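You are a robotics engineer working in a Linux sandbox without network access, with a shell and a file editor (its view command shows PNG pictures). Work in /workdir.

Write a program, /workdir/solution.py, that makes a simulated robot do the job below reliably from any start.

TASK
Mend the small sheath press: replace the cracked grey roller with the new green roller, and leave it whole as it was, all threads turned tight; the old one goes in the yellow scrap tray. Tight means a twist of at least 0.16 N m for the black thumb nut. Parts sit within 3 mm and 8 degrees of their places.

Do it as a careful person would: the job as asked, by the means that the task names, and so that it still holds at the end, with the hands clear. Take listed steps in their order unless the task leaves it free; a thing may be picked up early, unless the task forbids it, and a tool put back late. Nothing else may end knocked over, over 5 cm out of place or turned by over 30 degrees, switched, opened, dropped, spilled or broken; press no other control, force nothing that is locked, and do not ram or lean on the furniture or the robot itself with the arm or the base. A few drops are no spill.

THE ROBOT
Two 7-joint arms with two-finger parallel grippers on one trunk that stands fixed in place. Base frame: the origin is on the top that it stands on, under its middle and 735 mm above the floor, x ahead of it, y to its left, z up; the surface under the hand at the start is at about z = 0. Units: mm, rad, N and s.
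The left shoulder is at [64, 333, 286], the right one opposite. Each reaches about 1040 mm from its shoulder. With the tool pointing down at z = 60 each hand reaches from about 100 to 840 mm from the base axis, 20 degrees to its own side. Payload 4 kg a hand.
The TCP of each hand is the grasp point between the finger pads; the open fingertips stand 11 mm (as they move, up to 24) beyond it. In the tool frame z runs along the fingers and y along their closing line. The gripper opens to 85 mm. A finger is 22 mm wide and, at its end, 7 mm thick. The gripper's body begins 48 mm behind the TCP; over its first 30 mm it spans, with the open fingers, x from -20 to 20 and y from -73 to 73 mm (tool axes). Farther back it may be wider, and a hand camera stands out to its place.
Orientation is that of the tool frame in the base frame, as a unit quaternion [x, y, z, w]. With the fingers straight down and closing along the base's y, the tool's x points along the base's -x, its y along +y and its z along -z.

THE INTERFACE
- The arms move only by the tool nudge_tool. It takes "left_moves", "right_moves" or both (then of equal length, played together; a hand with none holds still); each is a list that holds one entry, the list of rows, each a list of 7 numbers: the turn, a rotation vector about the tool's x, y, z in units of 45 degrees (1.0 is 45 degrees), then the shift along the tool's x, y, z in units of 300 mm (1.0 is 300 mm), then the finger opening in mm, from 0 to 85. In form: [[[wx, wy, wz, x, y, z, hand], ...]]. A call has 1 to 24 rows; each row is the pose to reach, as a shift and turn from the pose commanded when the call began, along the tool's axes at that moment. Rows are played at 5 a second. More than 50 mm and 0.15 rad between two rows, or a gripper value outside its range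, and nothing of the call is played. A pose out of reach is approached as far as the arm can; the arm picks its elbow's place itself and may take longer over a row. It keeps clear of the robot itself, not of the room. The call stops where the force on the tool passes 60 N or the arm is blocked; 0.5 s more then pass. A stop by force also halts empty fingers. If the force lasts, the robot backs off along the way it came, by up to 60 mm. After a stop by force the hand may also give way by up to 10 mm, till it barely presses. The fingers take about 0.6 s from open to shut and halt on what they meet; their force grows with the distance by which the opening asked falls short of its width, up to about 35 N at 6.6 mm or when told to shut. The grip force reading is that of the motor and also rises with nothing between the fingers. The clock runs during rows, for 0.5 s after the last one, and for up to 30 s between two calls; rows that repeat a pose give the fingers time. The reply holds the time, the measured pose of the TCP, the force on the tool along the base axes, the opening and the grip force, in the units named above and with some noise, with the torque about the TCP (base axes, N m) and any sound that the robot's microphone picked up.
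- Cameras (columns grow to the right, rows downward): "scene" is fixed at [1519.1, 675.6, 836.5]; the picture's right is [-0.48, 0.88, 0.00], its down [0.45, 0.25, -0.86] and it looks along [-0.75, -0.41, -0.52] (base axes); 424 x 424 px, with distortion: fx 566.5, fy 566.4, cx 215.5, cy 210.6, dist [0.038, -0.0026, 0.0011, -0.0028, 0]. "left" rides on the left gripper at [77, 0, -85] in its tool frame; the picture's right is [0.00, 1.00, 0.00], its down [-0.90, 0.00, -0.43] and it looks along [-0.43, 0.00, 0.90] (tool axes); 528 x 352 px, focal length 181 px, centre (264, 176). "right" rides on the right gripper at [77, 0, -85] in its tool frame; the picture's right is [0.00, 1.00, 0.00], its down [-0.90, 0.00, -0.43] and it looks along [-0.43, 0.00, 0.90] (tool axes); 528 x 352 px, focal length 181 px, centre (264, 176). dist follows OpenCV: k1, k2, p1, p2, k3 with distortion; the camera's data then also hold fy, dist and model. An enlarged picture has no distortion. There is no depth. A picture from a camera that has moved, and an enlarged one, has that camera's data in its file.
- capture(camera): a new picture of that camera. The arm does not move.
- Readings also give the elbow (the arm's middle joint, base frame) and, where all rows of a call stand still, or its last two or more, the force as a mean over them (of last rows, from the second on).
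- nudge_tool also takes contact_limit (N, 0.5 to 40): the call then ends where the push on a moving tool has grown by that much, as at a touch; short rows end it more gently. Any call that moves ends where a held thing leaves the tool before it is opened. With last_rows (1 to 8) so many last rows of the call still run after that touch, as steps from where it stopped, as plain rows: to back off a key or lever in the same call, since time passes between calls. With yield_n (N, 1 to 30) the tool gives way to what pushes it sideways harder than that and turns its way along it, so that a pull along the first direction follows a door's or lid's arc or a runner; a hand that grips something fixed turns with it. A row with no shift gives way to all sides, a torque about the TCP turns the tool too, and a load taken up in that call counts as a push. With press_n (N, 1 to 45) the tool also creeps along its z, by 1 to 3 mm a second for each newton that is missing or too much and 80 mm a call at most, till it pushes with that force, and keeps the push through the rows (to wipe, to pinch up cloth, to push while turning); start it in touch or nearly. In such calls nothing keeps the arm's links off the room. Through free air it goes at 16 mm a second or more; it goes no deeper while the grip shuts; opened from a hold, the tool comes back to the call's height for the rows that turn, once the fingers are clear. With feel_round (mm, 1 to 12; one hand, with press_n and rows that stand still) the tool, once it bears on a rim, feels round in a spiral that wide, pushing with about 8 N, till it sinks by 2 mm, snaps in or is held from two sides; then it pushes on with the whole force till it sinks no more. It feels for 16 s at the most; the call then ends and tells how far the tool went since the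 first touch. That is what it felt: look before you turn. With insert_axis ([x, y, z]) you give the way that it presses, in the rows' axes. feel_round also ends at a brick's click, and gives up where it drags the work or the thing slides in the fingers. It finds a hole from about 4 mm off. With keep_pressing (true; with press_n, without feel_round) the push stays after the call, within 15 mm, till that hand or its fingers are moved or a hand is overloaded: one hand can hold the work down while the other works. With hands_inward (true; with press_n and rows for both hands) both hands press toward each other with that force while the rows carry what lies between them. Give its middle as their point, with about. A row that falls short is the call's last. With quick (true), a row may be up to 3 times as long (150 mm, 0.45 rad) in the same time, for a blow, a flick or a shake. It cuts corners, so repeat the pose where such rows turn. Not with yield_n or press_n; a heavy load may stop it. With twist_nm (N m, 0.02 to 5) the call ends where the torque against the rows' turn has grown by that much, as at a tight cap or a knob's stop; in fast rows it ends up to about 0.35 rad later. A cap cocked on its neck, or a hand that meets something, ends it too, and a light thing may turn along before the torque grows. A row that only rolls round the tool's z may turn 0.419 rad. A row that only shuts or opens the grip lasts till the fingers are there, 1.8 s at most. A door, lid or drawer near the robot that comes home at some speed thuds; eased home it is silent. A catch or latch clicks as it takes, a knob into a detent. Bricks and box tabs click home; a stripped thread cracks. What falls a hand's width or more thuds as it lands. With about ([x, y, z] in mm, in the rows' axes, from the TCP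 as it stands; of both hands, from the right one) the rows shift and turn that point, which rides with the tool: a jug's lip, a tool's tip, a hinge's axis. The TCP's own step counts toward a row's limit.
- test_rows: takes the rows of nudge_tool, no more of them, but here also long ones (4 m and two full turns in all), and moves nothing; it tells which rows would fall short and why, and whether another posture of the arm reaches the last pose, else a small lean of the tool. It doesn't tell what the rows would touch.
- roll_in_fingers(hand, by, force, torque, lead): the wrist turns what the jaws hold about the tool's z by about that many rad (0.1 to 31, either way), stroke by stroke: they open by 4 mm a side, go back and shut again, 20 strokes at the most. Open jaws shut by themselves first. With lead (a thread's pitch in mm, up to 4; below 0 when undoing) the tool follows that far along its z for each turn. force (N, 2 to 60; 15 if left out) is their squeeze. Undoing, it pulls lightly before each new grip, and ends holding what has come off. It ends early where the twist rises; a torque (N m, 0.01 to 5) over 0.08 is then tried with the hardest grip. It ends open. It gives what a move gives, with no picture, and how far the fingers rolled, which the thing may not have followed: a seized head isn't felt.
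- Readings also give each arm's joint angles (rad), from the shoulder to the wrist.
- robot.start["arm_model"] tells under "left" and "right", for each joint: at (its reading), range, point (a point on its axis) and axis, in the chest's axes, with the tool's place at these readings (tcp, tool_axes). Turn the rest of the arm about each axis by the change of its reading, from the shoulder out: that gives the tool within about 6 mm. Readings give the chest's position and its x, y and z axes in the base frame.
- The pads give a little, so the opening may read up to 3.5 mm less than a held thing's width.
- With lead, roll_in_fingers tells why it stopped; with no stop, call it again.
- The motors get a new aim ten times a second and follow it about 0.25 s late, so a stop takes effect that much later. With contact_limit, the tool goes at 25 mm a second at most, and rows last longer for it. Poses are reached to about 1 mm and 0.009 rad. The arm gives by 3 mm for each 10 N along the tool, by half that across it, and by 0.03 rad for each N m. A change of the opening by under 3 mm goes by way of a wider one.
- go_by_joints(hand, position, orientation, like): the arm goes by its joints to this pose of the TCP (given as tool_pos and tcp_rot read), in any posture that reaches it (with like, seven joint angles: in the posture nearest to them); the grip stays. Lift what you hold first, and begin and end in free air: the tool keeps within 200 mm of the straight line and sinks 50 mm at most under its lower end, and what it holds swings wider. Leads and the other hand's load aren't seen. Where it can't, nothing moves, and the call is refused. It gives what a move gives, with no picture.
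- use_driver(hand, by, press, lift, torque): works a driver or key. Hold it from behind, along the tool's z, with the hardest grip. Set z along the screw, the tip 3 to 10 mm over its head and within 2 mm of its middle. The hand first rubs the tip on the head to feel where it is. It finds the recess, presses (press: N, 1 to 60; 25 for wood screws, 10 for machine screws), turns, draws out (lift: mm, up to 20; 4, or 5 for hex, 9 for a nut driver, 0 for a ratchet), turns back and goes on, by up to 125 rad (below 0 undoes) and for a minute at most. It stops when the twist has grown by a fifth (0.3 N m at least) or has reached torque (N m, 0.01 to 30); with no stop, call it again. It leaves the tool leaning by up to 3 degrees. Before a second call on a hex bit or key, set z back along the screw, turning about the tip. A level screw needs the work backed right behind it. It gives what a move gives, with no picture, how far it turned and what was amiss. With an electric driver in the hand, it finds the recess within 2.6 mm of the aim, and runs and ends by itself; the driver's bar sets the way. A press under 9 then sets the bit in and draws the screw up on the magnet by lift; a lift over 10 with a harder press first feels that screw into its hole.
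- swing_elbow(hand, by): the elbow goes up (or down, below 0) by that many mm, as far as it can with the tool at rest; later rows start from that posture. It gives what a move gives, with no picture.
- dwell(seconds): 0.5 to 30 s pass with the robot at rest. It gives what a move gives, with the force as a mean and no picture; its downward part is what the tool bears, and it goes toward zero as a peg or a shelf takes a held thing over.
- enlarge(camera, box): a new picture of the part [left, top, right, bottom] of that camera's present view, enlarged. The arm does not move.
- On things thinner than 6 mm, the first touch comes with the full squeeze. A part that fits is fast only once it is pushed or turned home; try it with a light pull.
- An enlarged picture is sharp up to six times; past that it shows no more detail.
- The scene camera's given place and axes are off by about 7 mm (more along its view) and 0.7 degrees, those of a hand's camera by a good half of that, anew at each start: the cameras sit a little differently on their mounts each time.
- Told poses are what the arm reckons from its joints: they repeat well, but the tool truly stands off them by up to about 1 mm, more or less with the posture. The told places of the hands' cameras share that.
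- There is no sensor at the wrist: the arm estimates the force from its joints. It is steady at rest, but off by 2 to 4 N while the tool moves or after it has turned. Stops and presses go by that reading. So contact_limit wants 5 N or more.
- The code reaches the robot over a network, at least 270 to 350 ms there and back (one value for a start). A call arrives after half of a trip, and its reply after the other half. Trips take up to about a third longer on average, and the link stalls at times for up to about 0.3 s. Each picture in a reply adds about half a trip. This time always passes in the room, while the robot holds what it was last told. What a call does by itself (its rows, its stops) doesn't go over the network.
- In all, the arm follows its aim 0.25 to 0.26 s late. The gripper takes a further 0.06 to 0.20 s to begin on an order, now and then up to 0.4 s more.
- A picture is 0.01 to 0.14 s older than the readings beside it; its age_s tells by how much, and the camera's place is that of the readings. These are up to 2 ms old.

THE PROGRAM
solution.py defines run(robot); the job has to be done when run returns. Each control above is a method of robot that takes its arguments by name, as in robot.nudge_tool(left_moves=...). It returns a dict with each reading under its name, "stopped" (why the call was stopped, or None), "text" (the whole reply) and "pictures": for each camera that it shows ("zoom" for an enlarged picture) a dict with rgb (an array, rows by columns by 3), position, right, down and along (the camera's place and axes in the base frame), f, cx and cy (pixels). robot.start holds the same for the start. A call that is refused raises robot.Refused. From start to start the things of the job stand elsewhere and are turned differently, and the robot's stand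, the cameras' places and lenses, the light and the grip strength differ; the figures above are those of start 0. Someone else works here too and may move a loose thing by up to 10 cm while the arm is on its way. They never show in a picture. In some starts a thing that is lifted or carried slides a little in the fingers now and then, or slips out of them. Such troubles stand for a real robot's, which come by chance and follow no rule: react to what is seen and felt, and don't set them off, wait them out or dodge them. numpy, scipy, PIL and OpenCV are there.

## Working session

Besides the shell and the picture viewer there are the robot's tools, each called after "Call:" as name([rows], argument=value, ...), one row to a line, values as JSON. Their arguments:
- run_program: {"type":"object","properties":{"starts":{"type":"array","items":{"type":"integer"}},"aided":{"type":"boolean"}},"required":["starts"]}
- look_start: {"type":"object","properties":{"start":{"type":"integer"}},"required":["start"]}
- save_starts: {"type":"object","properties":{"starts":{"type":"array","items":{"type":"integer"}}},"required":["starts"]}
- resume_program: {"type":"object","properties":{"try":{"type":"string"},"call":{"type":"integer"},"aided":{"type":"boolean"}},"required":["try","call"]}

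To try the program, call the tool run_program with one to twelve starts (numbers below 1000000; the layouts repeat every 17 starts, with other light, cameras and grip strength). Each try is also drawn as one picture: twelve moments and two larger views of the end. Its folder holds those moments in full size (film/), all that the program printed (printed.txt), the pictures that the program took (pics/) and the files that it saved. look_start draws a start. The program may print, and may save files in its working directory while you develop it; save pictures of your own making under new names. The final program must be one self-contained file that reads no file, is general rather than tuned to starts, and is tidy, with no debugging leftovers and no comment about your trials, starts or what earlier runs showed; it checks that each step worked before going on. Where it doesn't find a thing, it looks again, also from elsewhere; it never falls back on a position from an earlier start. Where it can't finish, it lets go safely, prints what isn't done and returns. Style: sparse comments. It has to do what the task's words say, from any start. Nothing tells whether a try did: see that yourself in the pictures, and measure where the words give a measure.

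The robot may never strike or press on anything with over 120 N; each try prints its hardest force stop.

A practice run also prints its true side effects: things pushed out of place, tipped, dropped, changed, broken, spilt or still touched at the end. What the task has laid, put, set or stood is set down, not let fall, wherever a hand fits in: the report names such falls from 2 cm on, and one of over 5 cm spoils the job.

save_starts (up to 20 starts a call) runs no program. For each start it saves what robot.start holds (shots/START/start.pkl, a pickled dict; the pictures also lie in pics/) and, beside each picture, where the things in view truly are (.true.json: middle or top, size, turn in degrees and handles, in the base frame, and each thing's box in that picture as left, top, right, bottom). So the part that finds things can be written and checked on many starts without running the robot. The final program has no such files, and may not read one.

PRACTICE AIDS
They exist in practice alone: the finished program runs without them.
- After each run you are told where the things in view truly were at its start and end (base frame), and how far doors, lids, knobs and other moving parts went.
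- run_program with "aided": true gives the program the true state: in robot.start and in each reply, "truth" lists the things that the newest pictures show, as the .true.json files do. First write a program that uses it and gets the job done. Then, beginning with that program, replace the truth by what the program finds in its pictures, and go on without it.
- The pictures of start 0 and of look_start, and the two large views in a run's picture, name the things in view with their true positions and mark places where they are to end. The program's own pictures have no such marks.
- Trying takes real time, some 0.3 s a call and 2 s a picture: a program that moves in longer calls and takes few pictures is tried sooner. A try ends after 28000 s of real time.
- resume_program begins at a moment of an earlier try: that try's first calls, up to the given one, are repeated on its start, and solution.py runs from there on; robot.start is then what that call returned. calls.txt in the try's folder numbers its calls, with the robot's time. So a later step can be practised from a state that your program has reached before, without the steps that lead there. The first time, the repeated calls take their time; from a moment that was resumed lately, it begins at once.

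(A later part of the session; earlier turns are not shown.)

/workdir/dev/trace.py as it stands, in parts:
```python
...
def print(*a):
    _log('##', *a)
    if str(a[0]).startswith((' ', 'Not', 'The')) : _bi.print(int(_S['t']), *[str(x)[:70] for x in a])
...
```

Call:
run_program(starts=[111,112,113,114,115,116,117,122,127,118])

```text
start 111: the program ran to its end; ended at 1866 s after 593 calls; force stops 0; side effects: none; picture: runs/036_start111/film.png
truly, at the start (base frame, mm): green roller middle [973.0, 195.0, 31.0], turned 170.0 degrees; brass bearing block middle [658.0, 179.0, 139.0], turned -180.0 degrees; red rubber spring middle [658.0, 179.0, 154.0], turned -180.0 degrees; brass bearing block middle [502.0, 179.0, 139.0], turned -180.0 degrees; red rubber spring middle [502.0, 179.0, 154.0], turned 180.0 degrees; top bar middle [580.0, 179.0, 169.0], turned -180.0 degrees; black thumb nut middle [695.0, 179.0, 182.0], turned -180.0 degrees; black thumb nut middle [465.0, 179.0, 182.0], turned -180.0 degrees; cracked grey roller middle [580.0, 178.0, 108.0], turned -180.0 degrees; mangle scrap top [265.0, 169.0, 16.0], turned -180.0 degrees; sheath press leaflet middle [640.0, -89.0, 133.0], turned 176.0 degrees; small sheath press crank middle [567.0, 178.0, 66.0], turned to 8.7 degrees (shut 0.0, open 360.0); small sheath press middle [580.0, 191.0, 98.0], turned -180.0 degrees; repair work board middle [565.0, 211.0, 17.0], turned -180.0 degrees
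truly, at the end (base frame, mm): green roller middle [579.0, 178.0, 108.0], turned 180.0 degrees; brass bearing block middle [657.0, 178.0, 139.0], turned 180.0 degrees; red rubber spring middle [658.0, 178.0, 154.0], turned 162.0 degrees; brass bearing block middle [502.0, 179.0, 139.0], turned 180.0 degrees; red rubber spring middle [502.0, 178.0, 154.0], turned -164.0 degrees; top bar middle [579.0, 178.0, 169.0], turned -180.0 degrees; black thumb nut middle [695.0, 178.0, 182.0], turned 144.0 degrees; black thumb nut middle [465.0, 179.0, 182.0], turned 42.0 degrees; cracked grey roller middle [264.0, 169.0, 36.0], turned 90.0 degrees; mangle scrap top [265.0, 169.0, 16.0], turned 180.0 degrees; small sheath press crank middle [566.0, 180.0, 68.0], turned to 282.9 degrees (shut 0.0, open 360.0); small sheath press middle [580.0, 191.0, 98.0], turned 180.0 degrees; sheath press leaflet middle [640.0, -89.0, 133.0], turned 176.0 degrees; repair work board middle [565.0, 211.0, 17.0], turned 180.0 degrees
truly, parts that move: small sheath press crank turns from 0 (shut) to 360 (open) degrees: 8.7 at the start, 8.7 to 407.7 on the way, 282.9 at the end
looking for the green roller
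looking for the scrap tray
taking off the near nut
taking off the far nut
taking off the top bar
taking off the near block
taking off the far block
scrapping the grey roller
fitting the green roller
fitting the green roller
looking for the green roller
fitting the near block
looking for the near block
fitting the far block
looking for the far block
fitting the top bar
looking for the top bar
looking for the near block
looking for the far block
fitting the near nut
looking for the near nut
fitting the far nut
  the fingers missed the far nut
looking for the far nut
fitting the far nut
looking for the far nut
running down the near nut
looking for the near block
looking for the far block
straightening the far block
looking for the top bar
running down the far nut
looking for the near block
looking for the far block
tightening the near nut
looking for the near nut
tightening the far nut
looking for the far nut
looking for the near nut
looking for the far nut
looking for the top bar
looking for the near block
looking for the far block
looking for the green roller
looking for the scrap tray
looking for the grey roller
centring the near block
looking for the top bar
looking for the far block
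centring the far block
looking for the top bar
looking for the near block
centring the near block
looking for the top bar
looking for the far block
The press is mended.

start 112: the program ran to its end; ended at 1651 s after 500 calls; force stops 0; side effects: none; picture: runs/036_start112/film.png
truly, at the start (base frame, mm): green roller middle [803.0, 185.0, 32.0], turned -21.0 degrees; brass bearing block middle [658.0, 179.0, 138.0], turned 180.0 degrees; red rubber spring middle [657.0, 180.0, 153.0], turned 180.0 degrees; brass bearing block middle [502.0, 179.0, 138.0], turned 180.0 degrees; red rubber spring middle [502.0, 179.0, 153.0], turned 180.0 degrees; top bar middle [580.0, 179.0, 168.0], turned -180.0 degrees; black thumb nut middle [695.0, 179.0, 182.0], turned -180.0 degrees; black thumb nut middle [465.0, 179.0, 182.0], turned -180.0 degrees; cracked grey roller middle [580.0, 178.0, 108.0], turned -180.0 degrees; mangle scrap top [265.0, 169.0, 16.0], turned 180.0 degrees; yellow scrap tray middle [265.0, 168.0, 27.0], turned 180.0 degrees
truly, at the end (base frame, mm): green roller middle [580.0, 178.0, 108.0], turned 0.0 degrees; brass bearing block middle [658.0, 178.0, 138.0], turned 180.0 degrees; red rubber spring middle [658.0, 179.0, 153.0], turned 162.0 degrees; brass bearing block middle [502.0, 178.0, 138.0], turned 180.0 degrees; red rubber spring middle [502.0, 179.0, 153.0], turned -162.0 degrees; top bar middle [579.0, 179.0, 168.0], turned 180.0 degrees; black thumb nut middle [695.0, 179.0, 182.0], turned 143.0 degrees; black thumb nut middle [465.0, 179.0, 182.0], turned 39.0 degrees; cracked grey roller middle [265.0, 168.0, 36.0], turned 90.0 degrees; mangle scrap top [265.0, 168.0, 16.0], turned -180.0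 degrees; small sheath press crank middle [566.0, 180.0, 69.0], turned to 611.1 degrees (shut 0.0, open 360.0); small sheath press middle [580.0, 191.0, 98.0], turned 180.0 degrees; repair work board middle [565.0, 211.0, 17.0], turned 180.0 degrees; yellow scrap tray middle [265.0, 168.0, 27.0], turned -180.0 degrees
truly, parts that move: small sheath press crank turns from 0 (shut) to 360 (open) degrees: 16.1 at the start, 16.1 to 611.1 on the way, 611.1 at the end
looking for the green roller
looking for the scrap tray
taking off the near nut
taking off the far nut
taking off the top bar
taking off the near block
taking off the far block
scrapping the grey roller
fitting the green roller
looking for the green roller
fitting the near block
looking for the near block
fitting the far block
looking for the far block
fitting the top bar
looking for the top bar
looking for the near block
looking for the far block
fitting the near nut
looking for the near nut
fitting the far nut
looking for the far nut
running down the near nut
looking for the near block
looking for the far block
running down the far nut
looking for the near block
looking for the far block
tightening the near nut
looking for the near nut
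tightening the far nut
looking for the far nut
looking for the near nut
looking for the far nut
looking for the top bar
looking for the near block
looking for the far block
looking for the green roller
looking for the scrap tray
looking for the grey roller
centring the near block
looking for the top bar
looking for the far block
centring the far block
looking for the top bar
looking for the near block
The press is mended.

start 113: the program ran to its end; ended at 2340 s after 697 calls; force stops 0; side effects: none; picture: runs/036_start113/film.png
truly, at the start (base frame, mm): green roller middle [809.0, 142.0, 32.0], turned -168.0 degrees; brass bearing block middle [658.0, 178.0, 138.0], turned 180.0 degrees; red rubber spring middle [657.0, 178.0, 153.0], turned -180.0 degrees; brass bearing block middle [502.0, 178.0, 138.0], turned 180.0 degrees; red rubber spring middle [502.0, 177.0, 153.0], turned -180.0 degrees; top bar middle [580.0, 178.0, 168.0], turned 180.0 degrees; black thumb nut middle [695.0, 179.0, 182.0], turned -180.0 degrees; black thumb nut middle [465.0, 179.0, 182.0], turned -180.0 degrees; cracked grey roller middle [580.0, 179.0, 108.0], turned -180.0 degrees; mangle scrap top [265.0, 169.0, 16.0], turned -180.0 degrees; yellow scrap tray middle [265.0, 168.0, 27.0], turned -180.0 degrees; small sheath press crank middle [567.0, 179.0, 66.0], turned to -1.6 degrees (shut 0.0, open 360.0); small sheath press middle [580.0, 191.0, 98.0], turned -180.0 degrees; repair work board middle [565.0, 211.0, 17.0], turned -180.0 degrees
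truly, at the end (base frame, mm): green roller middle [580.0, 180.0, 108.0], turned 180.0 degrees; brass bearing block middle [657.0, 178.0, 138.0], turned 180.0 degrees; red rubber spring middle [657.0, 177.0, 153.0], turned -162.0 degrees; brass bearing block middle [502.0, 179.0, 138.0], turned 180.0 degrees; red rubber spring middle [501.0, 178.0, 153.0], turned 171.0 degrees; top bar middle [579.0, 178.0, 168.0], turned -180.0 degrees; black thumb nut middle [695.0, 179.0, 182.0], turned 140.0 degrees; black thumb nut middle [465.0, 179.0, 182.0], turned 42.0 degrees; cracked grey roller middle [265.0, 176.0, 36.0], turned 90.0 degrees; mangle scrap top [265.0, 168.0, 16.0], turned 180.0 degrees; small sheath press crank middle [567.0, 180.0, 68.0], turned to -463.7 degrees (shut 0.0, open 360.0); small sheath press middle [580.0, 191.0, 98.0], turned 180.0 degrees; repair work board middle [565.0, 211.0, 17.0], turned 180.0 degrees; sheath press leaflet middle [703.0, -102.0, 133.0], turned -172.0 degrees
truly, parts that move: small sheath press crank turns from 0 (shut) to 360 (open) degrees: -1.6 at the start, -463.7 to -1.6 on the way, -463.7 at the end
looking for the green roller
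looking for the scrap tray
taking off the near nut
taking off the far nut
taking off the top bar
taking off the near block
taking off the far block
scrapping the grey roller
fitting the green roller
looking for the green roller
fitting the near block
looking for the near block
fitting the far block
looking for the far block
fitting the top bar
looking for the top bar
looking for the near block
looking for the far block
fitting the near nut
looking for the near nut
fitting the far nut
looking for the far nut
running down the near nut
looking for the near block
looking for the far block
easing the near nut
straightening the near block
looking for the top bar
running down the near nut
looking for the near block
looking for the far block
running down the far nut
looking for the near block
looking for the far block
tightening the near nut
looking for the near nut
tightening the far nut
looking for the far nut
looking for the near nut
looking for the far nut
looking for the top bar
looking for the near block
looking for the far block
looking for the green roller
looking for the scrap tray
looking for the grey roller
centring the far block
looking for the top bar
looking for the near block
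centring the near block
looking for the top bar
looking for the far block
centring the far block
looking for the top bar
looking for the near block
centring the near block
looking for the top bar
looking for the far block
centring the far block
looking for the top bar
looking for the near block
centring the near block
looking for the top bar
looking for the far block
centring the far block
looking for the top bar
looking for the near block
centring the near block
looking for the top bar
looking for the far block
The press is mended.

start 114: the program ran to its end; ended at 2022 s after 643 calls; force stops 0; side effects: none; picture: runs/036_start114/film.png
truly, at the start (base frame, mm): green roller middle [836.0, 189.0, 32.0], turned -158.0 degrees; brass bearing block middle [658.0, 179.0, 138.0], turned 180.0 degrees; red rubber spring middle [658.0, 180.0, 153.0], turned 180.0 degrees; brass bearing block middle [502.0, 179.0, 138.0], turned 180.0 degrees; red rubber spring middle [503.0, 180.0, 153.0], turned 180.0 degrees; top bar middle [580.0, 179.0, 168.0], turned 180.0 degrees; black thumb nut middle [695.0, 179.0, 182.0], turned -180.0 degrees; black thumb nut middle [465.0, 179.0, 182.0], turned -180.0 degrees; cracked grey roller middle [580.0, 178.0, 108.0], turned 180.0 degrees; mangle scrap top [265.0, 169.0, 16.0], turned 180.0 degrees; small sheath press crank middle [567.0, 178.0, 66.0], turned to 16.5 degrees (shut 0.0, open 360.0)
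truly, at the end (base frame, mm): green roller middle [579.0, 178.0, 108.0], turned 180.0 degrees; brass bearing block middle [657.0, 178.0, 138.0], turned 180.0 degrees; red rubber spring middle [657.0, 179.0, 153.0], turned 134.0 degrees; brass bearing block middle [502.0, 178.0, 138.0], turned -180.0 degrees; red rubber spring middle [502.0, 179.0, 153.0], turned 173.0 degrees; top bar middle [579.0, 179.0, 168.0], turned 180.0 degrees; black thumb nut middle [695.0, 178.0, 182.0], turned 141.0 degrees; black thumb nut middle [465.0, 179.0, 182.0], turned 42.0 degrees; cracked grey roller middle [264.0, 169.0, 36.0], turned 90.0 degrees; mangle scrap top [265.0, 169.0, 16.0], turned 180.0 degrees; small sheath press crank middle [566.0, 177.0, 67.0], turned to 413.4 degrees (shut 0.0, open 360.0); small sheath press middle [580.0, 191.0, 98.0], turned 180.0 degrees; repair work board middle [565.0, 211.0, 17.0], turned 180.0 degrees; sheath press leaflet middle [663.0, -133.0, 133.0], turned -168.0 degrees
truly, parts that move: small sheath press crank turns from 0 (shut) to 360 (open) degrees: 16.5 at the start, 16.5 to 413.4 on the way, 413.4 at the end
looking for the green roller
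looking for the scrap tray
taking off the near nut
taking off the far nut
taking off the top bar
taking off the near block
taking off the far block
scrapping the grey roller
fitting the green roller
looking for the green roller
fitting the near block
looking for the near block
fitting the far block
looking for the far block
straightening the far block
fitting the top bar
looking for the top bar
looking for the near block
looking for the far block
fitting the near nut
looking for the near nut
fitting the far nut
looking for the far nut
running down the near nut
looking for the near block
looking for the far block
straightening the far block
looking for the top bar
running down the far nut
looking for the near block
looking for the far block
tightening the near nut
looking for the near nut
tightening the far nut
looking for the far nut
looking for the near nut
looking for the far nut
looking for the top bar
looking for the near block
looking for the far block
looking for the green roller
looking for the scrap tray
looking for the grey roller
centring the near block
looking for the top bar
looking for the far block
centring the far block
looking for the top bar
looking for the near block
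centring the near block
looking for the top bar
looking for the far block
centring the far block
looking for the top bar
looking for the near block
centring the near block
looking for the top bar
looking for the far block
centring the far block
looking for the top bar
looking for the near block
centring the near block
looking for the top bar
looking for the far block
The press is mended.

start 115: the program ran to its end; ended at 2173 s after 628 calls; force stops 0; side effects: none; picture: runs/036_start115/film.png
truly, at the start (base frame, mm): green roller middle [850.0, 195.0, 32.0], turned -4.0 degrees; brass bearing block middle [658.0, 179.0, 139.0], turned -180.0 degrees; red rubber spring middle [658.0, 179.0, 154.0], turned -180.0 degrees; brass bearing block middle [502.0, 179.0, 139.0], turned -180.0 degrees; red rubber spring middle [502.0, 179.0, 153.0], turned -180.0 degrees; top bar middle [579.0, 179.0, 169.0], turned -180.0 degrees; black thumb nut middle [695.0, 179.0, 182.0], turned -180.0 degrees; black thumb nut middle [465.0, 179.0, 182.0], turned -180.0 degrees; cracked grey roller middle [580.0, 178.0, 108.0], turned -180.0 degrees; mangle scrap top [265.0, 169.0, 16.0], turned -180.0 degrees; sheath press leaflet middle [603.0, -153.0, 133.0], turned -165.0 degrees; small sheath press crank middle [567.0, 178.0, 66.0], turned to 11.3 degrees (shut 0.0, open 360.0); small sheath press middle [580.0, 191.0, 98.0], turned -180.0 degrees; repair work board middle [565.0, 211.0, 17.0], turned -180.0 degrees; yellow scrap tray middle [265.0, 168.0, 27.0], turned -180.0 degrees
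truly, at the end (base frame, mm): green roller middle [580.0, 179.0, 108.0], turned 0.0 degrees; brass bearing block middle [658.0, 178.0, 138.0], turned 180.0 degrees; red rubber spring middle [659.0, 178.0, 153.0], turned 118.0 degrees; brass bearing block middle [502.0, 178.0, 138.0], turned -180.0 degrees; red rubber spring middle [502.0, 177.0, 153.0], turned -126.0 degrees; top bar middle [581.0, 178.0, 168.0], turned -180.0 degrees; black thumb nut middle [695.0, 179.0, 182.0], turned 141.0 degrees; black thumb nut middle [465.0, 179.0, 182.0], turned 43.0 degrees; cracked grey roller middle [264.0, 169.0, 36.0], turned -90.0 degrees; mangle scrap top [265.0, 168.0, 16.0], turned 180.0 degrees; small sheath press crank middle [567.0, 180.0, 68.0], turned to 280.9 degrees (shut 0.0, open 360.0); small sheath press middle [580.0, 191.0, 98.0], turned -180.0 degrees; repair work board middle [565.0, 211.0, 17.0], turned 180.0 degrees; sheath press leaflet middle [603.0, -153.0, 133.0], turned -165.0 degrees
truly, parts that move: small sheath press crank turns from 0 (shut) to 360 (open) degrees: 11.3 at the start, 11.3 to 463.8 on the way, 280.9 at the end
looking for the green roller
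looking for the scrap tray
taking off the near nut
taking off the far nut
taking off the top bar
taking off the near block
taking off the far block
scrapping the grey roller
fitting the green roller
looking for the green roller
fitting the near block
looking for the near block
fitting the far block
looking for the far block
fitting the top bar
looking for the top bar
looking for the near block
looking for the far block
straightening the near block
looking for the top bar
straightening the far block
looking for the top bar
fitting the near nut
looking for the near nut
fitting the far nut
looking for the far nut
running down the near nut
looking for the near block
looking for the far block
easing the near nut
straightening the near block
looking for the top bar
running down the near nut
looking for the near block
looking for the far block
running down the far nut
looking for the near block
looking for the far block
tightening the near nut
looking for the near nut
tightening the far nut
looking for the far nut
looking for the near nut
looking for the far nut
looking for the top bar
looking for the near block
looking for the far block
looking for the green roller
looking for the scrap tray
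looking for the grey roller
centring the far block
looking for the top bar
looking for the near block
centring the near block
looking for the top bar
looking for the far block
centring the far block
looking for the top bar
looking for the near block
centring the near block
looking for the top bar
looking for the far block
The press is mended.

start 116: the program ran to its end; ended at 1881 s after 592 calls; force stops 0; side effects: none; picture: runs/036_start116/film.png
truly, at the start (base frame, mm): green roller middle [945.0, 182.0, 32.0], turned -78.0 degrees; brass bearing block middle [658.0, 179.0, 139.0], turned -180.0 degrees; red rubber spring middle [658.0, 179.0, 154.0], turned 180.0 degrees; brass bearing block middle [502.0, 179.0, 139.0], turned -180.0 degrees; red rubber spring middle [502.0, 179.0, 154.0], turned 180.0 degrees; top bar middle [580.0, 179.0, 169.0], turned -180.0 degrees; black thumb nut middle [695.0, 179.0, 182.0], turned -180.0 degrees; black thumb nut middle [465.0, 179.0, 182.0], turned -180.0 degrees; cracked grey roller middle [580.0, 178.0, 108.0], turned -180.0 degrees; mangle scrap top [265.0, 169.0, 16.0], turned -180.0 degrees; sheath press leaflet middle [607.0, -112.0, 133.0], turned 171.0 degrees
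truly, at the end (base frame, mm): green roller middle [580.0, 178.0, 108.0], turned 0.0 degrees; brass bearing block middle [657.0, 179.0, 138.0], turned 180.0 degrees; red rubber spring middle [658.0, 180.0, 153.0], turned 101.0 degrees; brass bearing block middle [502.0, 179.0, 138.0], turned -180.0 degrees; red rubber spring middle [502.0, 180.0, 153.0], turned -142.0 degrees; top bar middle [580.0, 179.0, 168.0], turned 180.0 degrees; black thumb nut middle [695.0, 179.0, 182.0], turned 132.0 degrees; black thumb nut middle [465.0, 179.0, 182.0], turned 43.0 degrees; cracked grey roller middle [265.0, 169.0, 36.0], turned 90.0 degrees; mangle scrap top [265.0, 168.0, 16.0], turned -180.0 degrees; small sheath press crank middle [566.0, 180.0, 68.0], turned to 623.4 degrees (shut 0.0, open 360.0); small sheath press middle [580.0, 191.0, 98.0], turned 180.0 degrees; repair work board middle [565.0, 211.0, 17.0], turned 180.0 degrees; sheath press leaflet middle [607.0, -112.0, 133.0], turned 171.0 degrees
truly, parts that move: small sheath press crank turns from 0 (shut) to 360 (open) degrees: 8.7 at the start, 8.7 to 623.4 on the way, 623.4 at the end
looking for the green roller
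looking for the scrap tray
taking off the near nut
taking off the far nut
taking off the top bar
taking off the near block
taking off the far block
scrapping the grey roller
fitting the green roller
looking for the green roller
fitting the near block
looking for the near block
fitting the far block
looking for the far block
fitting the top bar
  the fingers missed the top bar
looking for the top bar
fitting the top bar
looking for the top bar
looking for the near block
looking for the far block
straightening the far block
looking for the top bar
fitting the near nut
looking for the near nut
fitting the far nut
looking for the far nut
running down the near nut
looking for the near block
looking for the far block
running down the far nut
looking for the near block
looking for the far block
tightening the near nut
looking for the near nut
tightening the far nut
looking for the far nut
looking for the near nut
looking for the far nut
looking for the top bar
looking for the near block
looking for the far block
looking for the green roller
looking for the scrap tray
looking for the grey roller
centring the near block
looking for the top bar
looking for the far block
centring the far block
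looking for the top bar
looking for the near block
centring the near block
looking for the top bar
looking for the far block
centring the far block
looking for the top bar
looking for the near block
centring the near block
looking for the top bar
looking for the far block
The press is mended.

start 117: the program ran to its end; ended at 2063 s after 572 calls; force stops 0; side effects: none; picture: runs/036_start117/film.png
truly, at the start (base frame, mm): green roller middle [904.0, 155.0, 32.0], turned -56.0 degrees; brass bearing block middle [658.0, 179.0, 138.0], turned -180.0 degrees; red rubber spring middle [658.0, 180.0, 153.0], turned 180.0 degrees; brass bearing block middle [502.0, 179.0, 138.0], turned 180.0 degrees; red rubber spring middle [502.0, 180.0, 153.0], turned -180.0 degrees; top bar middle [580.0, 179.0, 168.0], turned -180.0 degrees; black thumb nut middle [695.0, 179.0, 182.0], turned -180.0 degrees; black thumb nut middle [465.0, 179.0, 182.0], turned -180.0 degrees; cracked grey roller middle [580.0, 178.0, 108.0], turned -180.0 degrees; mangle scrap top [265.0, 169.0, 16.0], turned 180.0 degrees; yellow scrap tray middle [265.0, 168.0, 27.0], turned 180.0 degrees
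truly, at the end (base frame, mm): green roller middle [580.0, 179.0, 108.0], turned 0.0 degrees; brass bearing block middle [658.0, 179.0, 138.0], turned 180.0 degrees; red rubber spring middle [658.0, 178.0, 153.0], turned 163.0 degrees; brass bearing block middle [502.0, 178.0, 138.0], turned 180.0 degrees; red rubber spring middle [502.0, 177.0, 153.0], turned -162.0 degrees; top bar middle [580.0, 178.0, 168.0], turned 180.0 degrees; black thumb nut middle [695.0, 179.0, 182.0], turned 144.0 degrees; black thumb nut middle [465.0, 179.0, 182.0], turned 39.0 degrees; cracked grey roller middle [265.0, 168.0, 36.0], turned 90.0 degrees; mangle scrap top [265.0, 168.0, 16.0], turned -180.0 degrees; small sheath press crank middle [566.0, 180.0, 68.0], turned to 256.0 degrees (shut 0.0, open 360.0); small sheath press middle [580.0, 191.0, 98.0], turned 180.0 degrees; repair work board middle [565.0, 211.0, 17.0], turned 180.0 degrees; yellow scrap tray middle [265.0, 168.0, 27.0], turned -180.0 degrees; sheath press leaflet middle [699.0, -129.0, 133.0], turned 168.0 degrees
truly, parts that move: small sheath press crank turns from 0 (shut) to 360 (open) degrees: 16.6 at the start, 16.6 to 452.4 on the way, 256 at the end
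looking for the green roller
looking for the scrap tray
taking off the near nut
taking off the far nut
taking off the top bar
taking off the near block
taking off the far block
scrapping the grey roller
fitting the green roller
looking for the green roller
fitting the near block
looking for the near block
fitting the far block
looking for the far block
fitting the top bar
looking for the top bar
looking for the near block
looking for the far block
fitting the near nut
looking for the near nut
fitting the far nut
looking for the far nut
running down the near nut
looking for the near block
looking for the far block
easing the near nut
straightening the near block
  the near block cannot be gripped where it lies
looking for the near block
straightening the near block
looking for the top bar
running down the near nut
looking for the near block
looking for the far block
running down the far nut
looking for the near block
looking for the far block
tightening the near nut
looking for the near nut
tightening the far nut
looking for the far nut
looking for the near nut
looking for the far nut
looking for the top bar
looking for the near block
looking for the far block
looking for the green roller
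looking for the scrap tray
looking for the grey roller
centring the far block
looking for the top bar
looking for the near block
centring the near block
looking for the top bar
looking for the far block
centring the far block
looking for the top bar
looking for the near block
The press is mended.

start 122: the program ran to its end; ended at 2032 s after 654 calls; force stops 0; side effects: none; picture: runs/036_start122/film.png
truly, at the start (base frame, mm): green roller middle [899.0, 195.0, 32.0], turned 139.0 degrees; brass bearing block middle [658.0, 179.0, 138.0], turned 180.0 degrees; red rubber spring middle [657.0, 179.0, 153.0], turned -180.0 degrees; brass bearing block middle [502.0, 179.0, 138.0], turned 180.0 degrees; red rubber spring middle [503.0, 180.0, 153.0], turned -180.0 degrees; top bar middle [580.0, 179.0, 168.0], turned -180.0 degrees; black thumb nut middle [695.0, 179.0, 182.0], turned -180.0 degrees; black thumb nut middle [465.0, 179.0, 182.0], turned -180.0 degrees; cracked grey roller middle [580.0, 178.0, 108.0], turned 180.0 degrees; mangle scrap top [265.0, 169.0, 16.0], turned -180.0 degrees; small sheath press crank middle [567.0, 178.0, 66.0], turned to 16.9 degrees (shut 0.0, open 360.0); sheath press leaflet middle [751.0, -91.0, 133.0], turned 179.0 degrees; small sheath press middle [580.0, 191.0, 98.0], turned -180.0 degrees; yellow scrap tray middle [265.0, 168.0, 27.0], turned -180.0 degrees
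truly, at the end (base frame, mm): green roller middle [580.0, 179.0, 108.0], turned 180.0 degrees; brass bearing block middle [658.0, 177.0, 138.0], turned 180.0 degrees; red rubber spring middle [657.0, 176.0, 153.0], turned 65.0 degrees; brass bearing block middle [502.0, 178.0, 138.0], turned 180.0 degrees; red rubber spring middle [502.0, 177.0, 153.0], turned -162.0 degrees; top bar middle [579.0, 178.0, 168.0], turned 180.0 degrees; black thumb nut middle [695.0, 178.0, 182.0], turned 142.0 degrees; black thumb nut middle [465.0, 179.0, 182.0], turned 40.0 degrees; cracked grey roller middle [265.0, 169.0, 36.0], turned -90.0 degrees; mangle scrap top [265.0, 168.0, 16.0], turned 180.0 degrees; small sheath press crank middle [566.0, 179.0, 70.0], turned to 188.3 degrees (shut 0.0, open 360.0); small sheath press middle [580.0, 191.0, 98.0], turned 180.0 degrees; repair work board middle [565.0, 211.0, 17.0], turned 180.0 degrees; yellow scrap tray middle [265.0, 168.0, 27.0], turned 180.0 degrees; sheath press leaflet middle [751.0, -91.0, 133.0], turned 179.0 degrees
truly, parts that move: small sheath press crank turns from 0 (shut) to 360 (open) degrees: 16.9 at the start, 16.9 to 412.2 on the way, 188.3 at the end
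looking for the green roller
looking for the scrap tray
taking off the near nut
taking off the far nut
taking off the top bar
taking off the near block
taking off the far block
scrapping the grey roller
fitting the green roller
looking for the green roller
fitting the near block
looking for the near block
fitting the far block
looking for the far block
fitting the top bar
looking for the top bar
looking for the near block
looking for the far block
straightening the far block
looking for the top bar
fitting the near nut
looking for the near nut
fitting the far nut
looking for the far nut
running down the near nut
looking for the near block
looking for the far block
running down the far nut
looking for the near block
looking for the far block
tightening the near nut
looking for the near nut
tightening the far nut
looking for the far nut
looking for the near nut
looking for the far nut
looking for the top bar
looking for the near block
looking for the far block
looking for the green roller
looking for the scrap tray
looking for the grey roller
centring the near block
looking for the top bar
looking for the far block
centring the far block
  the far block cannot be gripped where it lies
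looking for the far block
centring the far block
looking for the top bar
looking for the near block
centring the far block
looking for the top bar
looking for the near block
centring the far block
looking for the top bar
looking for the near block
centring the near block
looking for the top bar
looking for the far block
centring the far block
looking for the top bar
looking for the near block
centring the far block
looking for the top bar
looking for the near block
The press is mended.

start 127: the program ran to its end; ended at 3282 s after 814 calls; force stops 0; side effects: none; picture: runs/036_start127/film.png
truly, at the start (base frame, mm): green roller middle [900.0, 227.0, 32.0], turned -143.0 degrees; brass bearing block middle [658.0, 178.0, 138.0], turned 180.0 degrees; red rubber spring middle [657.0, 177.0, 153.0], turned 180.0 degrees; brass bearing block middle [502.0, 178.0, 138.0], turned 180.0 degrees; red rubber spring middle [503.0, 177.0, 153.0], turned 180.0 degrees; top bar middle [580.0, 178.0, 168.0], turned 180.0 degrees; black thumb nut middle [695.0, 179.0, 182.0], turned -180.0 degrees; black thumb nut middle [465.0, 179.0, 182.0], turned -180.0 degrees; cracked grey roller middle [580.0, 179.0, 108.0], turned 180.0 degrees; mangle scrap top [265.0, 169.0, 16.0], turned -180.0 degrees; sheath press leaflet middle [701.0, -100.0, 133.0], turned 176.0 degrees; small sheath press crank middle [567.0, 178.0, 66.0], turned to 0.4 degrees (shut 0.0, open 360.0); small sheath press middle [580.0, 191.0, 98.0], turned -180.0 degrees
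truly, at the end (base frame, mm): green roller middle [580.0, 179.0, 108.0], turned 180.0 degrees; brass bearing block middle [658.0, 179.0, 138.0], turned 180.0 degrees; red rubber spring middle [658.0, 178.0, 153.0], turned 167.0 degrees; brass bearing block middle [502.0, 178.0, 138.0], turned 180.0 degrees; red rubber spring middle [503.0, 177.0, 153.0], turned 159.0 degrees; top bar middle [580.0, 178.0, 168.0], turned 180.0 degrees; black thumb nut middle [695.0, 178.0, 182.0], turned 99.0 degrees; black thumb nut middle [465.0, 179.0, 182.0], turned -103.0 degrees; cracked grey roller middle [265.0, 169.0, 36.0], turned 90.0 degrees; mangle scrap top [265.0, 169.0, 16.0], turned 180.0 degrees; small sheath press crank middle [566.0, 177.0, 69.0], turned to -246.4 degrees (shut 0.0, open 360.0); small sheath press middle [580.0, 191.0, 98.0], turned 180.0 degrees; repair work board middle [565.0, 211.0, 17.0], turned 180.0 degrees; yellow scrap tray middle [265.0, 169.0, 27.0], turned 180.0 degrees; sheath press leaflet middle [701.0, -100.0, 133.0], turned 176.0 degrees
truly, parts that move: small sheath press crank turns from 0 (shut) to 360 (open) degrees: 0.4 at the start, -372 to 0.4 on the way, -246.4 at the end
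looking for the green roller
looking for the scrap tray
taking off the near nut
taking off the far nut
taking off the top bar
taking off the near block
taking off the far block
scrapping the grey roller
fitting the green roller
looking for the green roller
fitting the near block
looking for the near block
fitting the far block
looking for the far block
fitting the top bar
looking for the top bar
looking for the near block
looking for the far block
fitting the near nut
looking for the near nut
fitting the far nut
looking for the far nut
running down the near nut
looking for the near block
looking for the far block
running down the far nut
looking for the near block
looking for the far block
tightening the near nut
looking for the near nut
tightening the far nut
looking for the far nut
looking for the near nut
looking for the far nut
looking for the top bar
looking for the near block
looking for the far block
looking for the green roller
looking for the scrap tray
looking for the grey roller
centring the far block
looking for the top bar
looking for the near block
taking off the near nut
taking off the far nut
fitting the top bar
looking for the top bar
looking for the near block
looking for the far block
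fitting the near nut
looking for the near nut
fitting the far nut
looking for the far nut
running down the near nut
looking for the near block
looking for the far block
easing the near nut
straightening the near block
looking for the top bar
running down the near nut
looking for the near block
looking for the far block
running down the far nut
looking for the near block
looking for the far block
tightening the near nut
looking for the near nut
tightening the far nut
looking for the far nut
looking for the near nut
looking for the far nut
looking for the top bar
looking for the near block
looking for the far block
looking for the green roller
looking for the scrap tray
looking for the grey roller
centring the far block
looking for the top bar
looking for the near block
The press is mended.

start 118: the program ran to its end; ended at 1707 s after 523 calls; force stops 0; side effects: none; picture: runs/036_start118/film.png
truly, at the start (base frame, mm): green roller middle [909.0, 139.0, 32.0], turned 110.0 degrees; brass bearing block middle [658.0, 179.0, 139.0], turned 180.0 degrees; red rubber spring middle [658.0, 179.0, 154.0], turned -180.0 degrees; brass bearing block middle [502.0, 179.0, 138.0], turned -180.0 degrees; red rubber spring middle [502.0, 179.0, 153.0], turned -180.0 degrees; top bar middle [580.0, 179.0, 168.0], turned 180.0 degrees; black thumb nut middle [695.0, 179.0, 182.0], turned -180.0 degrees; black thumb nut middle [465.0, 179.0, 182.0], turned -180.0 degrees; cracked grey roller middle [580.0, 178.0, 108.0], turned 180.0 degrees; mangle scrap top [265.0, 169.0, 16.0], turned 180.0 degrees; small sheath press crank middle [567.0, 178.0, 66.0], turned to 12.6 degrees (shut 0.0, open 360.0); yellow scrap tray middle [265.0, 168.0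, 27.0], turned 180.0 degrees; sheath press leaflet middle [671.0, -117.0, 133.0], turned 170.0 degrees; small sheath press middle [580.0, 191.0, 98.0], turned -180.0 degrees
truly, at the end (base frame, mm): green roller middle [580.0, 179.0, 108.0], turned 180.0 degrees; brass bearing block middle [658.0, 178.0, 138.0], turned 180.0 degrees; red rubber spring middle [657.0, 177.0, 153.0], turned -163.0 degrees; brass bearing block middle [502.0, 178.0, 138.0], turned -180.0 degrees; red rubber spring middle [502.0, 177.0, 153.0], turned -151.0 degrees; top bar middle [580.0, 178.0, 168.0], turned 180.0 degrees; black thumb nut middle [695.0, 178.0, 182.0], turned 142.0 degrees; black thumb nut middle [465.0, 179.0, 182.0], turned 43.0 degrees; cracked grey roller middle [265.0, 162.0, 36.0], turned -90.0 degrees; mangle scrap top [265.0, 169.0, 16.0], turned 180.0 degrees; small sheath press crank middle [567.0, 177.0, 69.0], turned to 139.7 degrees (shut 0.0, open 360.0); small sheath press middle [580.0, 191.0, 98.0], turned 180.0 degrees; repair work board middle [565.0, 211.0, 17.0], turned 180.0 degrees; sheath press leaflet middle [671.0, -117.0, 133.0], turned 170.0 degrees; yellow scrap tray middle [265.0, 169.0, 27.0], turned 180.0 degrees
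truly, parts that move: small sheath press crank turns from 0 (shut) to 360 (open) degrees: 12.6 at the start, 12.6 to 393.3 on the way, 139.7 at the end
looking for the green roller
looking for the scrap tray
taking off the near nut
taking off the far nut
taking off the top bar
taking off the near block
taking off the far block
scrapping the grey roller
fitting the green roller
looking for the green roller
fitting the near block
looking for the near block
fitting the far block
looking for the far block
straightening the far block
fitting the top bar
looking for the top bar
looking for the near block
looking for the far block
fitting the near nut
looking for the near nut
fitting the far nut
looking for the far nut
running down the near nut
looking for the near block
looking for the far block
running down the far nut
looking for the near block
looking for the far block
tightening the near nut
looking for the near nut
tightening the far nut
looking for the far nut
looking for the near nut
looking for the far nut
looking for the top bar
looking for the near block
looking for the far block
looking for the green roller
looking for the scrap tray
looking for the grey roller
centring the far block
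looking for the top bar
looking for the near block
centring the near block
looking for the top bar
looking for the far block
centring the far block
looking for the top bar
looking for the near block
The press is mended.
```

```bash
cd /workdir && cmp final.py solution.py && echo same && ls runs | tail -12 && ls runs/036_start122 && tail -25 runs/036_start122/calls.txt | cut -c1-220
```

```text
same
034_start110
035_start110
036_start111
036_start112
036_start113
036_start114
036_start115
036_start116
036_start117
036_start118
036_start122
036_start127
calls.txt
film
film.png
pics
printed.txt
solution.py
630 1982.2 s nudge_tool
631 1982.6 s enlarge
632 1983.8 s nudge_tool
633 1986.4 s nudge_tool
634 1988.3 s nudge_tool
635 1989.6 s nudge_tool
636 1990.6 s nudge_tool
637 1991.8 s nudge_tool
638 1993.7 s nudge_tool
639 1994.7 s nudge_tool
640 1998.0 s nudge_tool
641 1998.3 s enlarge
642 2003.8 s nudge_tool
643 2005.0 s nudge_tool
644 2005.3 s enlarge
645 2009.6 s nudge_tool
646 2009.9 s enlarge
647 2013.4 s nudge_tool
648 2013.7 s enlarge
649 2022.5 s nudge_tool
650 2022.8 s enlarge
651 2028.3 s nudge_tool
652 2029.5 s nudge_tool
653 2029.8 s enlarge
654 2032.0 s nudge_tool
```

View /workdir/runs/036_start122/film.png

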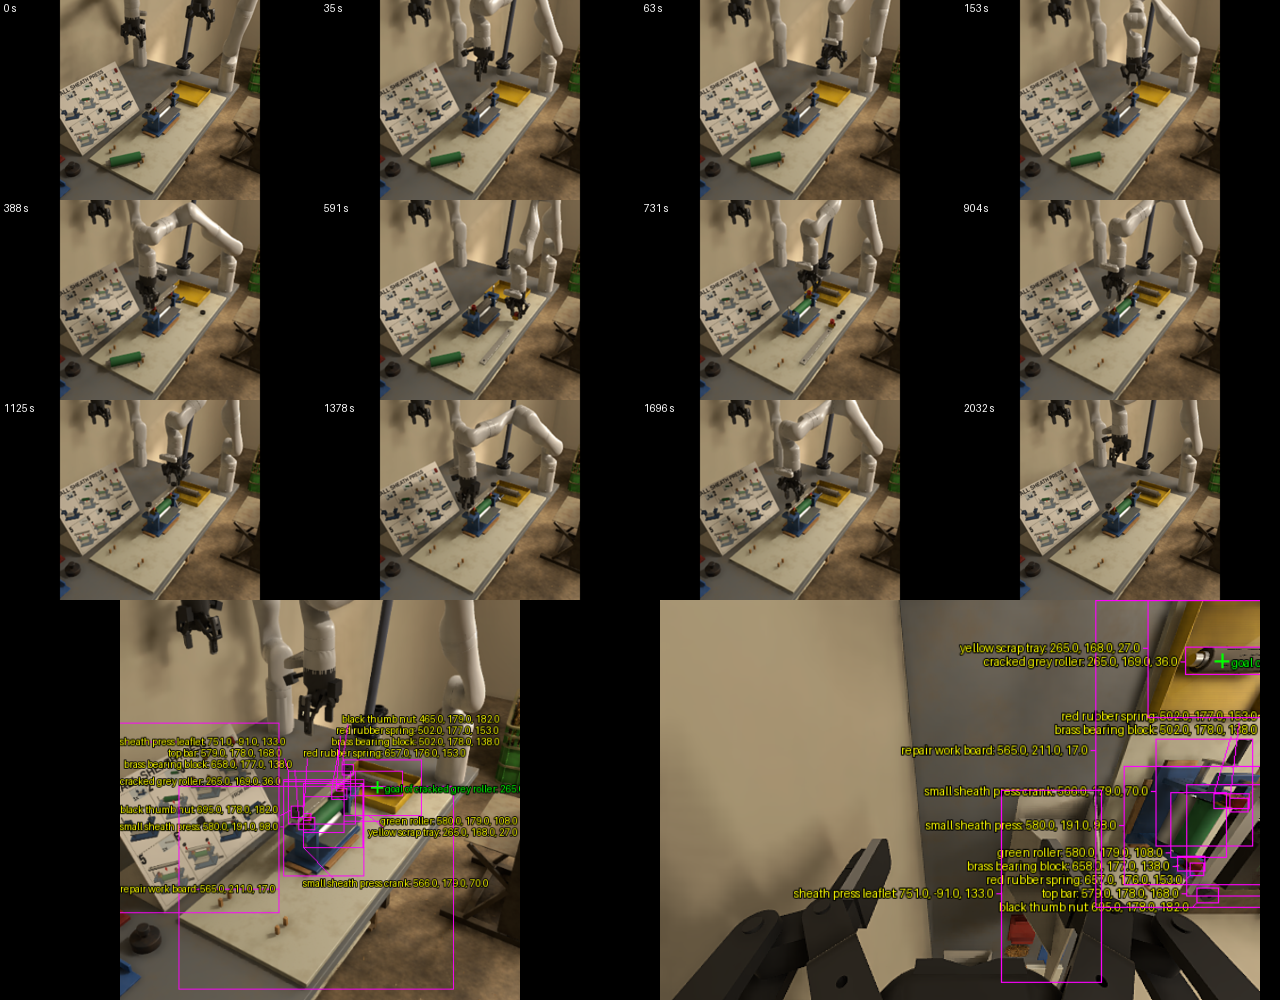

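```bash
cd /workdir && cat mont.py && ls runs/036_start122/pics | tail -16 && ls runs/036_start122/film && python3 - <<'E'
from PIL import Image, ImageDraw
import glob
runs=sorted(glob.glob('runs/036_start*'))
W=Image.new('RGB',(5*400,2*400))
for i,r in enumerate(runs):
    f=sorted(glob.glob(r+'/film/*'))
    f=[x for x in f if x.endswith('png') or x.endswith('jpg')]
    print(r,f[-3:])
E
```

```text
import sys,cv2,numpy as np,glob
run=glob.glob(f'/workdir/runs/{sys.argv[1]}*')[0]
ims=[]
for k in sys.argv[2:]:
    f=glob.glob(f'{run}/pics/{int(k):03d}_*.png')[0]
    im=cv2.resize(cv2.imread(f),(396,264)); cv2.putText(im,k,(5,20),0,0.7,(0,255,255),2); ims.append(im)
while len(ims)%3: ims.append(ims[0]*0)
cv2.imwrite('/workdir/pics/m.png',np.vstack([np.hstack(ims[i:i+3]) for i in range(0,len(ims),3)]))
669_zoom.json
669_zoom.png
671_zoom.json
671_zoom.png
682_zoom.json
682_zoom.png
685_zoom.json
685_zoom.png
687_zoom.json
687_zoom.png
689_zoom.json
689_zoom.png
691_zoom.json
691_zoom.png
694_zoom.json
694_zoom.png
00_0s.png
01_35s.png
02_63s.png
03_153s.png
04_388s.png
05_591s.png
06_731s.png
07_904s.png
08_1125s.png
09_1378s.png
10_1696s.png
11_2032s.png
runs/036_start111 ['runs/036_start111/film/09_1275s.png', 'runs/036_start111/film/10_1576s.png', 'runs/036_start111/film/11_1866s.png']
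runs/036_start112 ['runs/036_start112/film/09_1145s.png', 'runs/036_start112/film/10_1407s.png', 'runs/036_start112/film/11_1651s.png']
runs/036_start113 ['runs/036_start113/film/09_1567s.png', 'runs/036_start113/film/10_1940s.png', 'runs/036_start113/film/11_2340s.png']
runs/036_start114 ['runs/036_start114/film/09_1341s.png', 'runs/036_start114/film/10_1661s.png', 'runs/036_start114/film/11_2022s.png']
runs/036_start115 ['runs/036_start115/film/09_1499s.png', 'runs/036_start115/film/10_1853s.png', 'runs/036_start115/film/11_2173s.png']
runs/036_start116 ['runs/036_start116/film/09_1364s.png', 'runs/036_start116/film/10_1605s.png', 'runs/036_start116/film/11_1881s.png']
runs/036_start117 ['runs/036_start117/film/09_1368s.png', 'runs/036_start117/film/10_1727s.png', 'runs/036_start117/film/11_2063s.png']
runs/036_start118 ['runs/036_start118/film/09_1147s.png', 'runs/036_start118/film/10_1384s.png', 'runs/036_start118/film/11_1707s.png']
runs/036_start122 ['runs/036_start122/film/09_1378s.png', 'runs/036_start122/film/10_1696s.png', 'runs/036_start122/film/11_2032s.png']
runs/036_start127 ['runs/036_start127/film/09_2156s.png', 'runs/036_start127/film/10_3004s.png', 'runs/036_start127/film/11_3282s.png']
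```

```bash
cd /workdir && python3 - <<'E'
import cv2,glob,numpy as np
ims=[]
for r in sorted(glob.glob('runs/036_start*')):
    im=cv2.imread(sorted(glob.glob(r+'/film/11_*'))[0])
    im=cv2.resize(im,(390,390)); cv2.putText(im,r[-3:],(5,22),0,0.8,(0,255,255),2); ims.append(im)
cv2.imwrite('pics/ends036.png',np.vstack([np.hstack(ims[:5]),np.hstack(ims[5:])]))
E
python3 mont.py 036_start122 682 685 687 689 691 694
```

```text
(no output)
```

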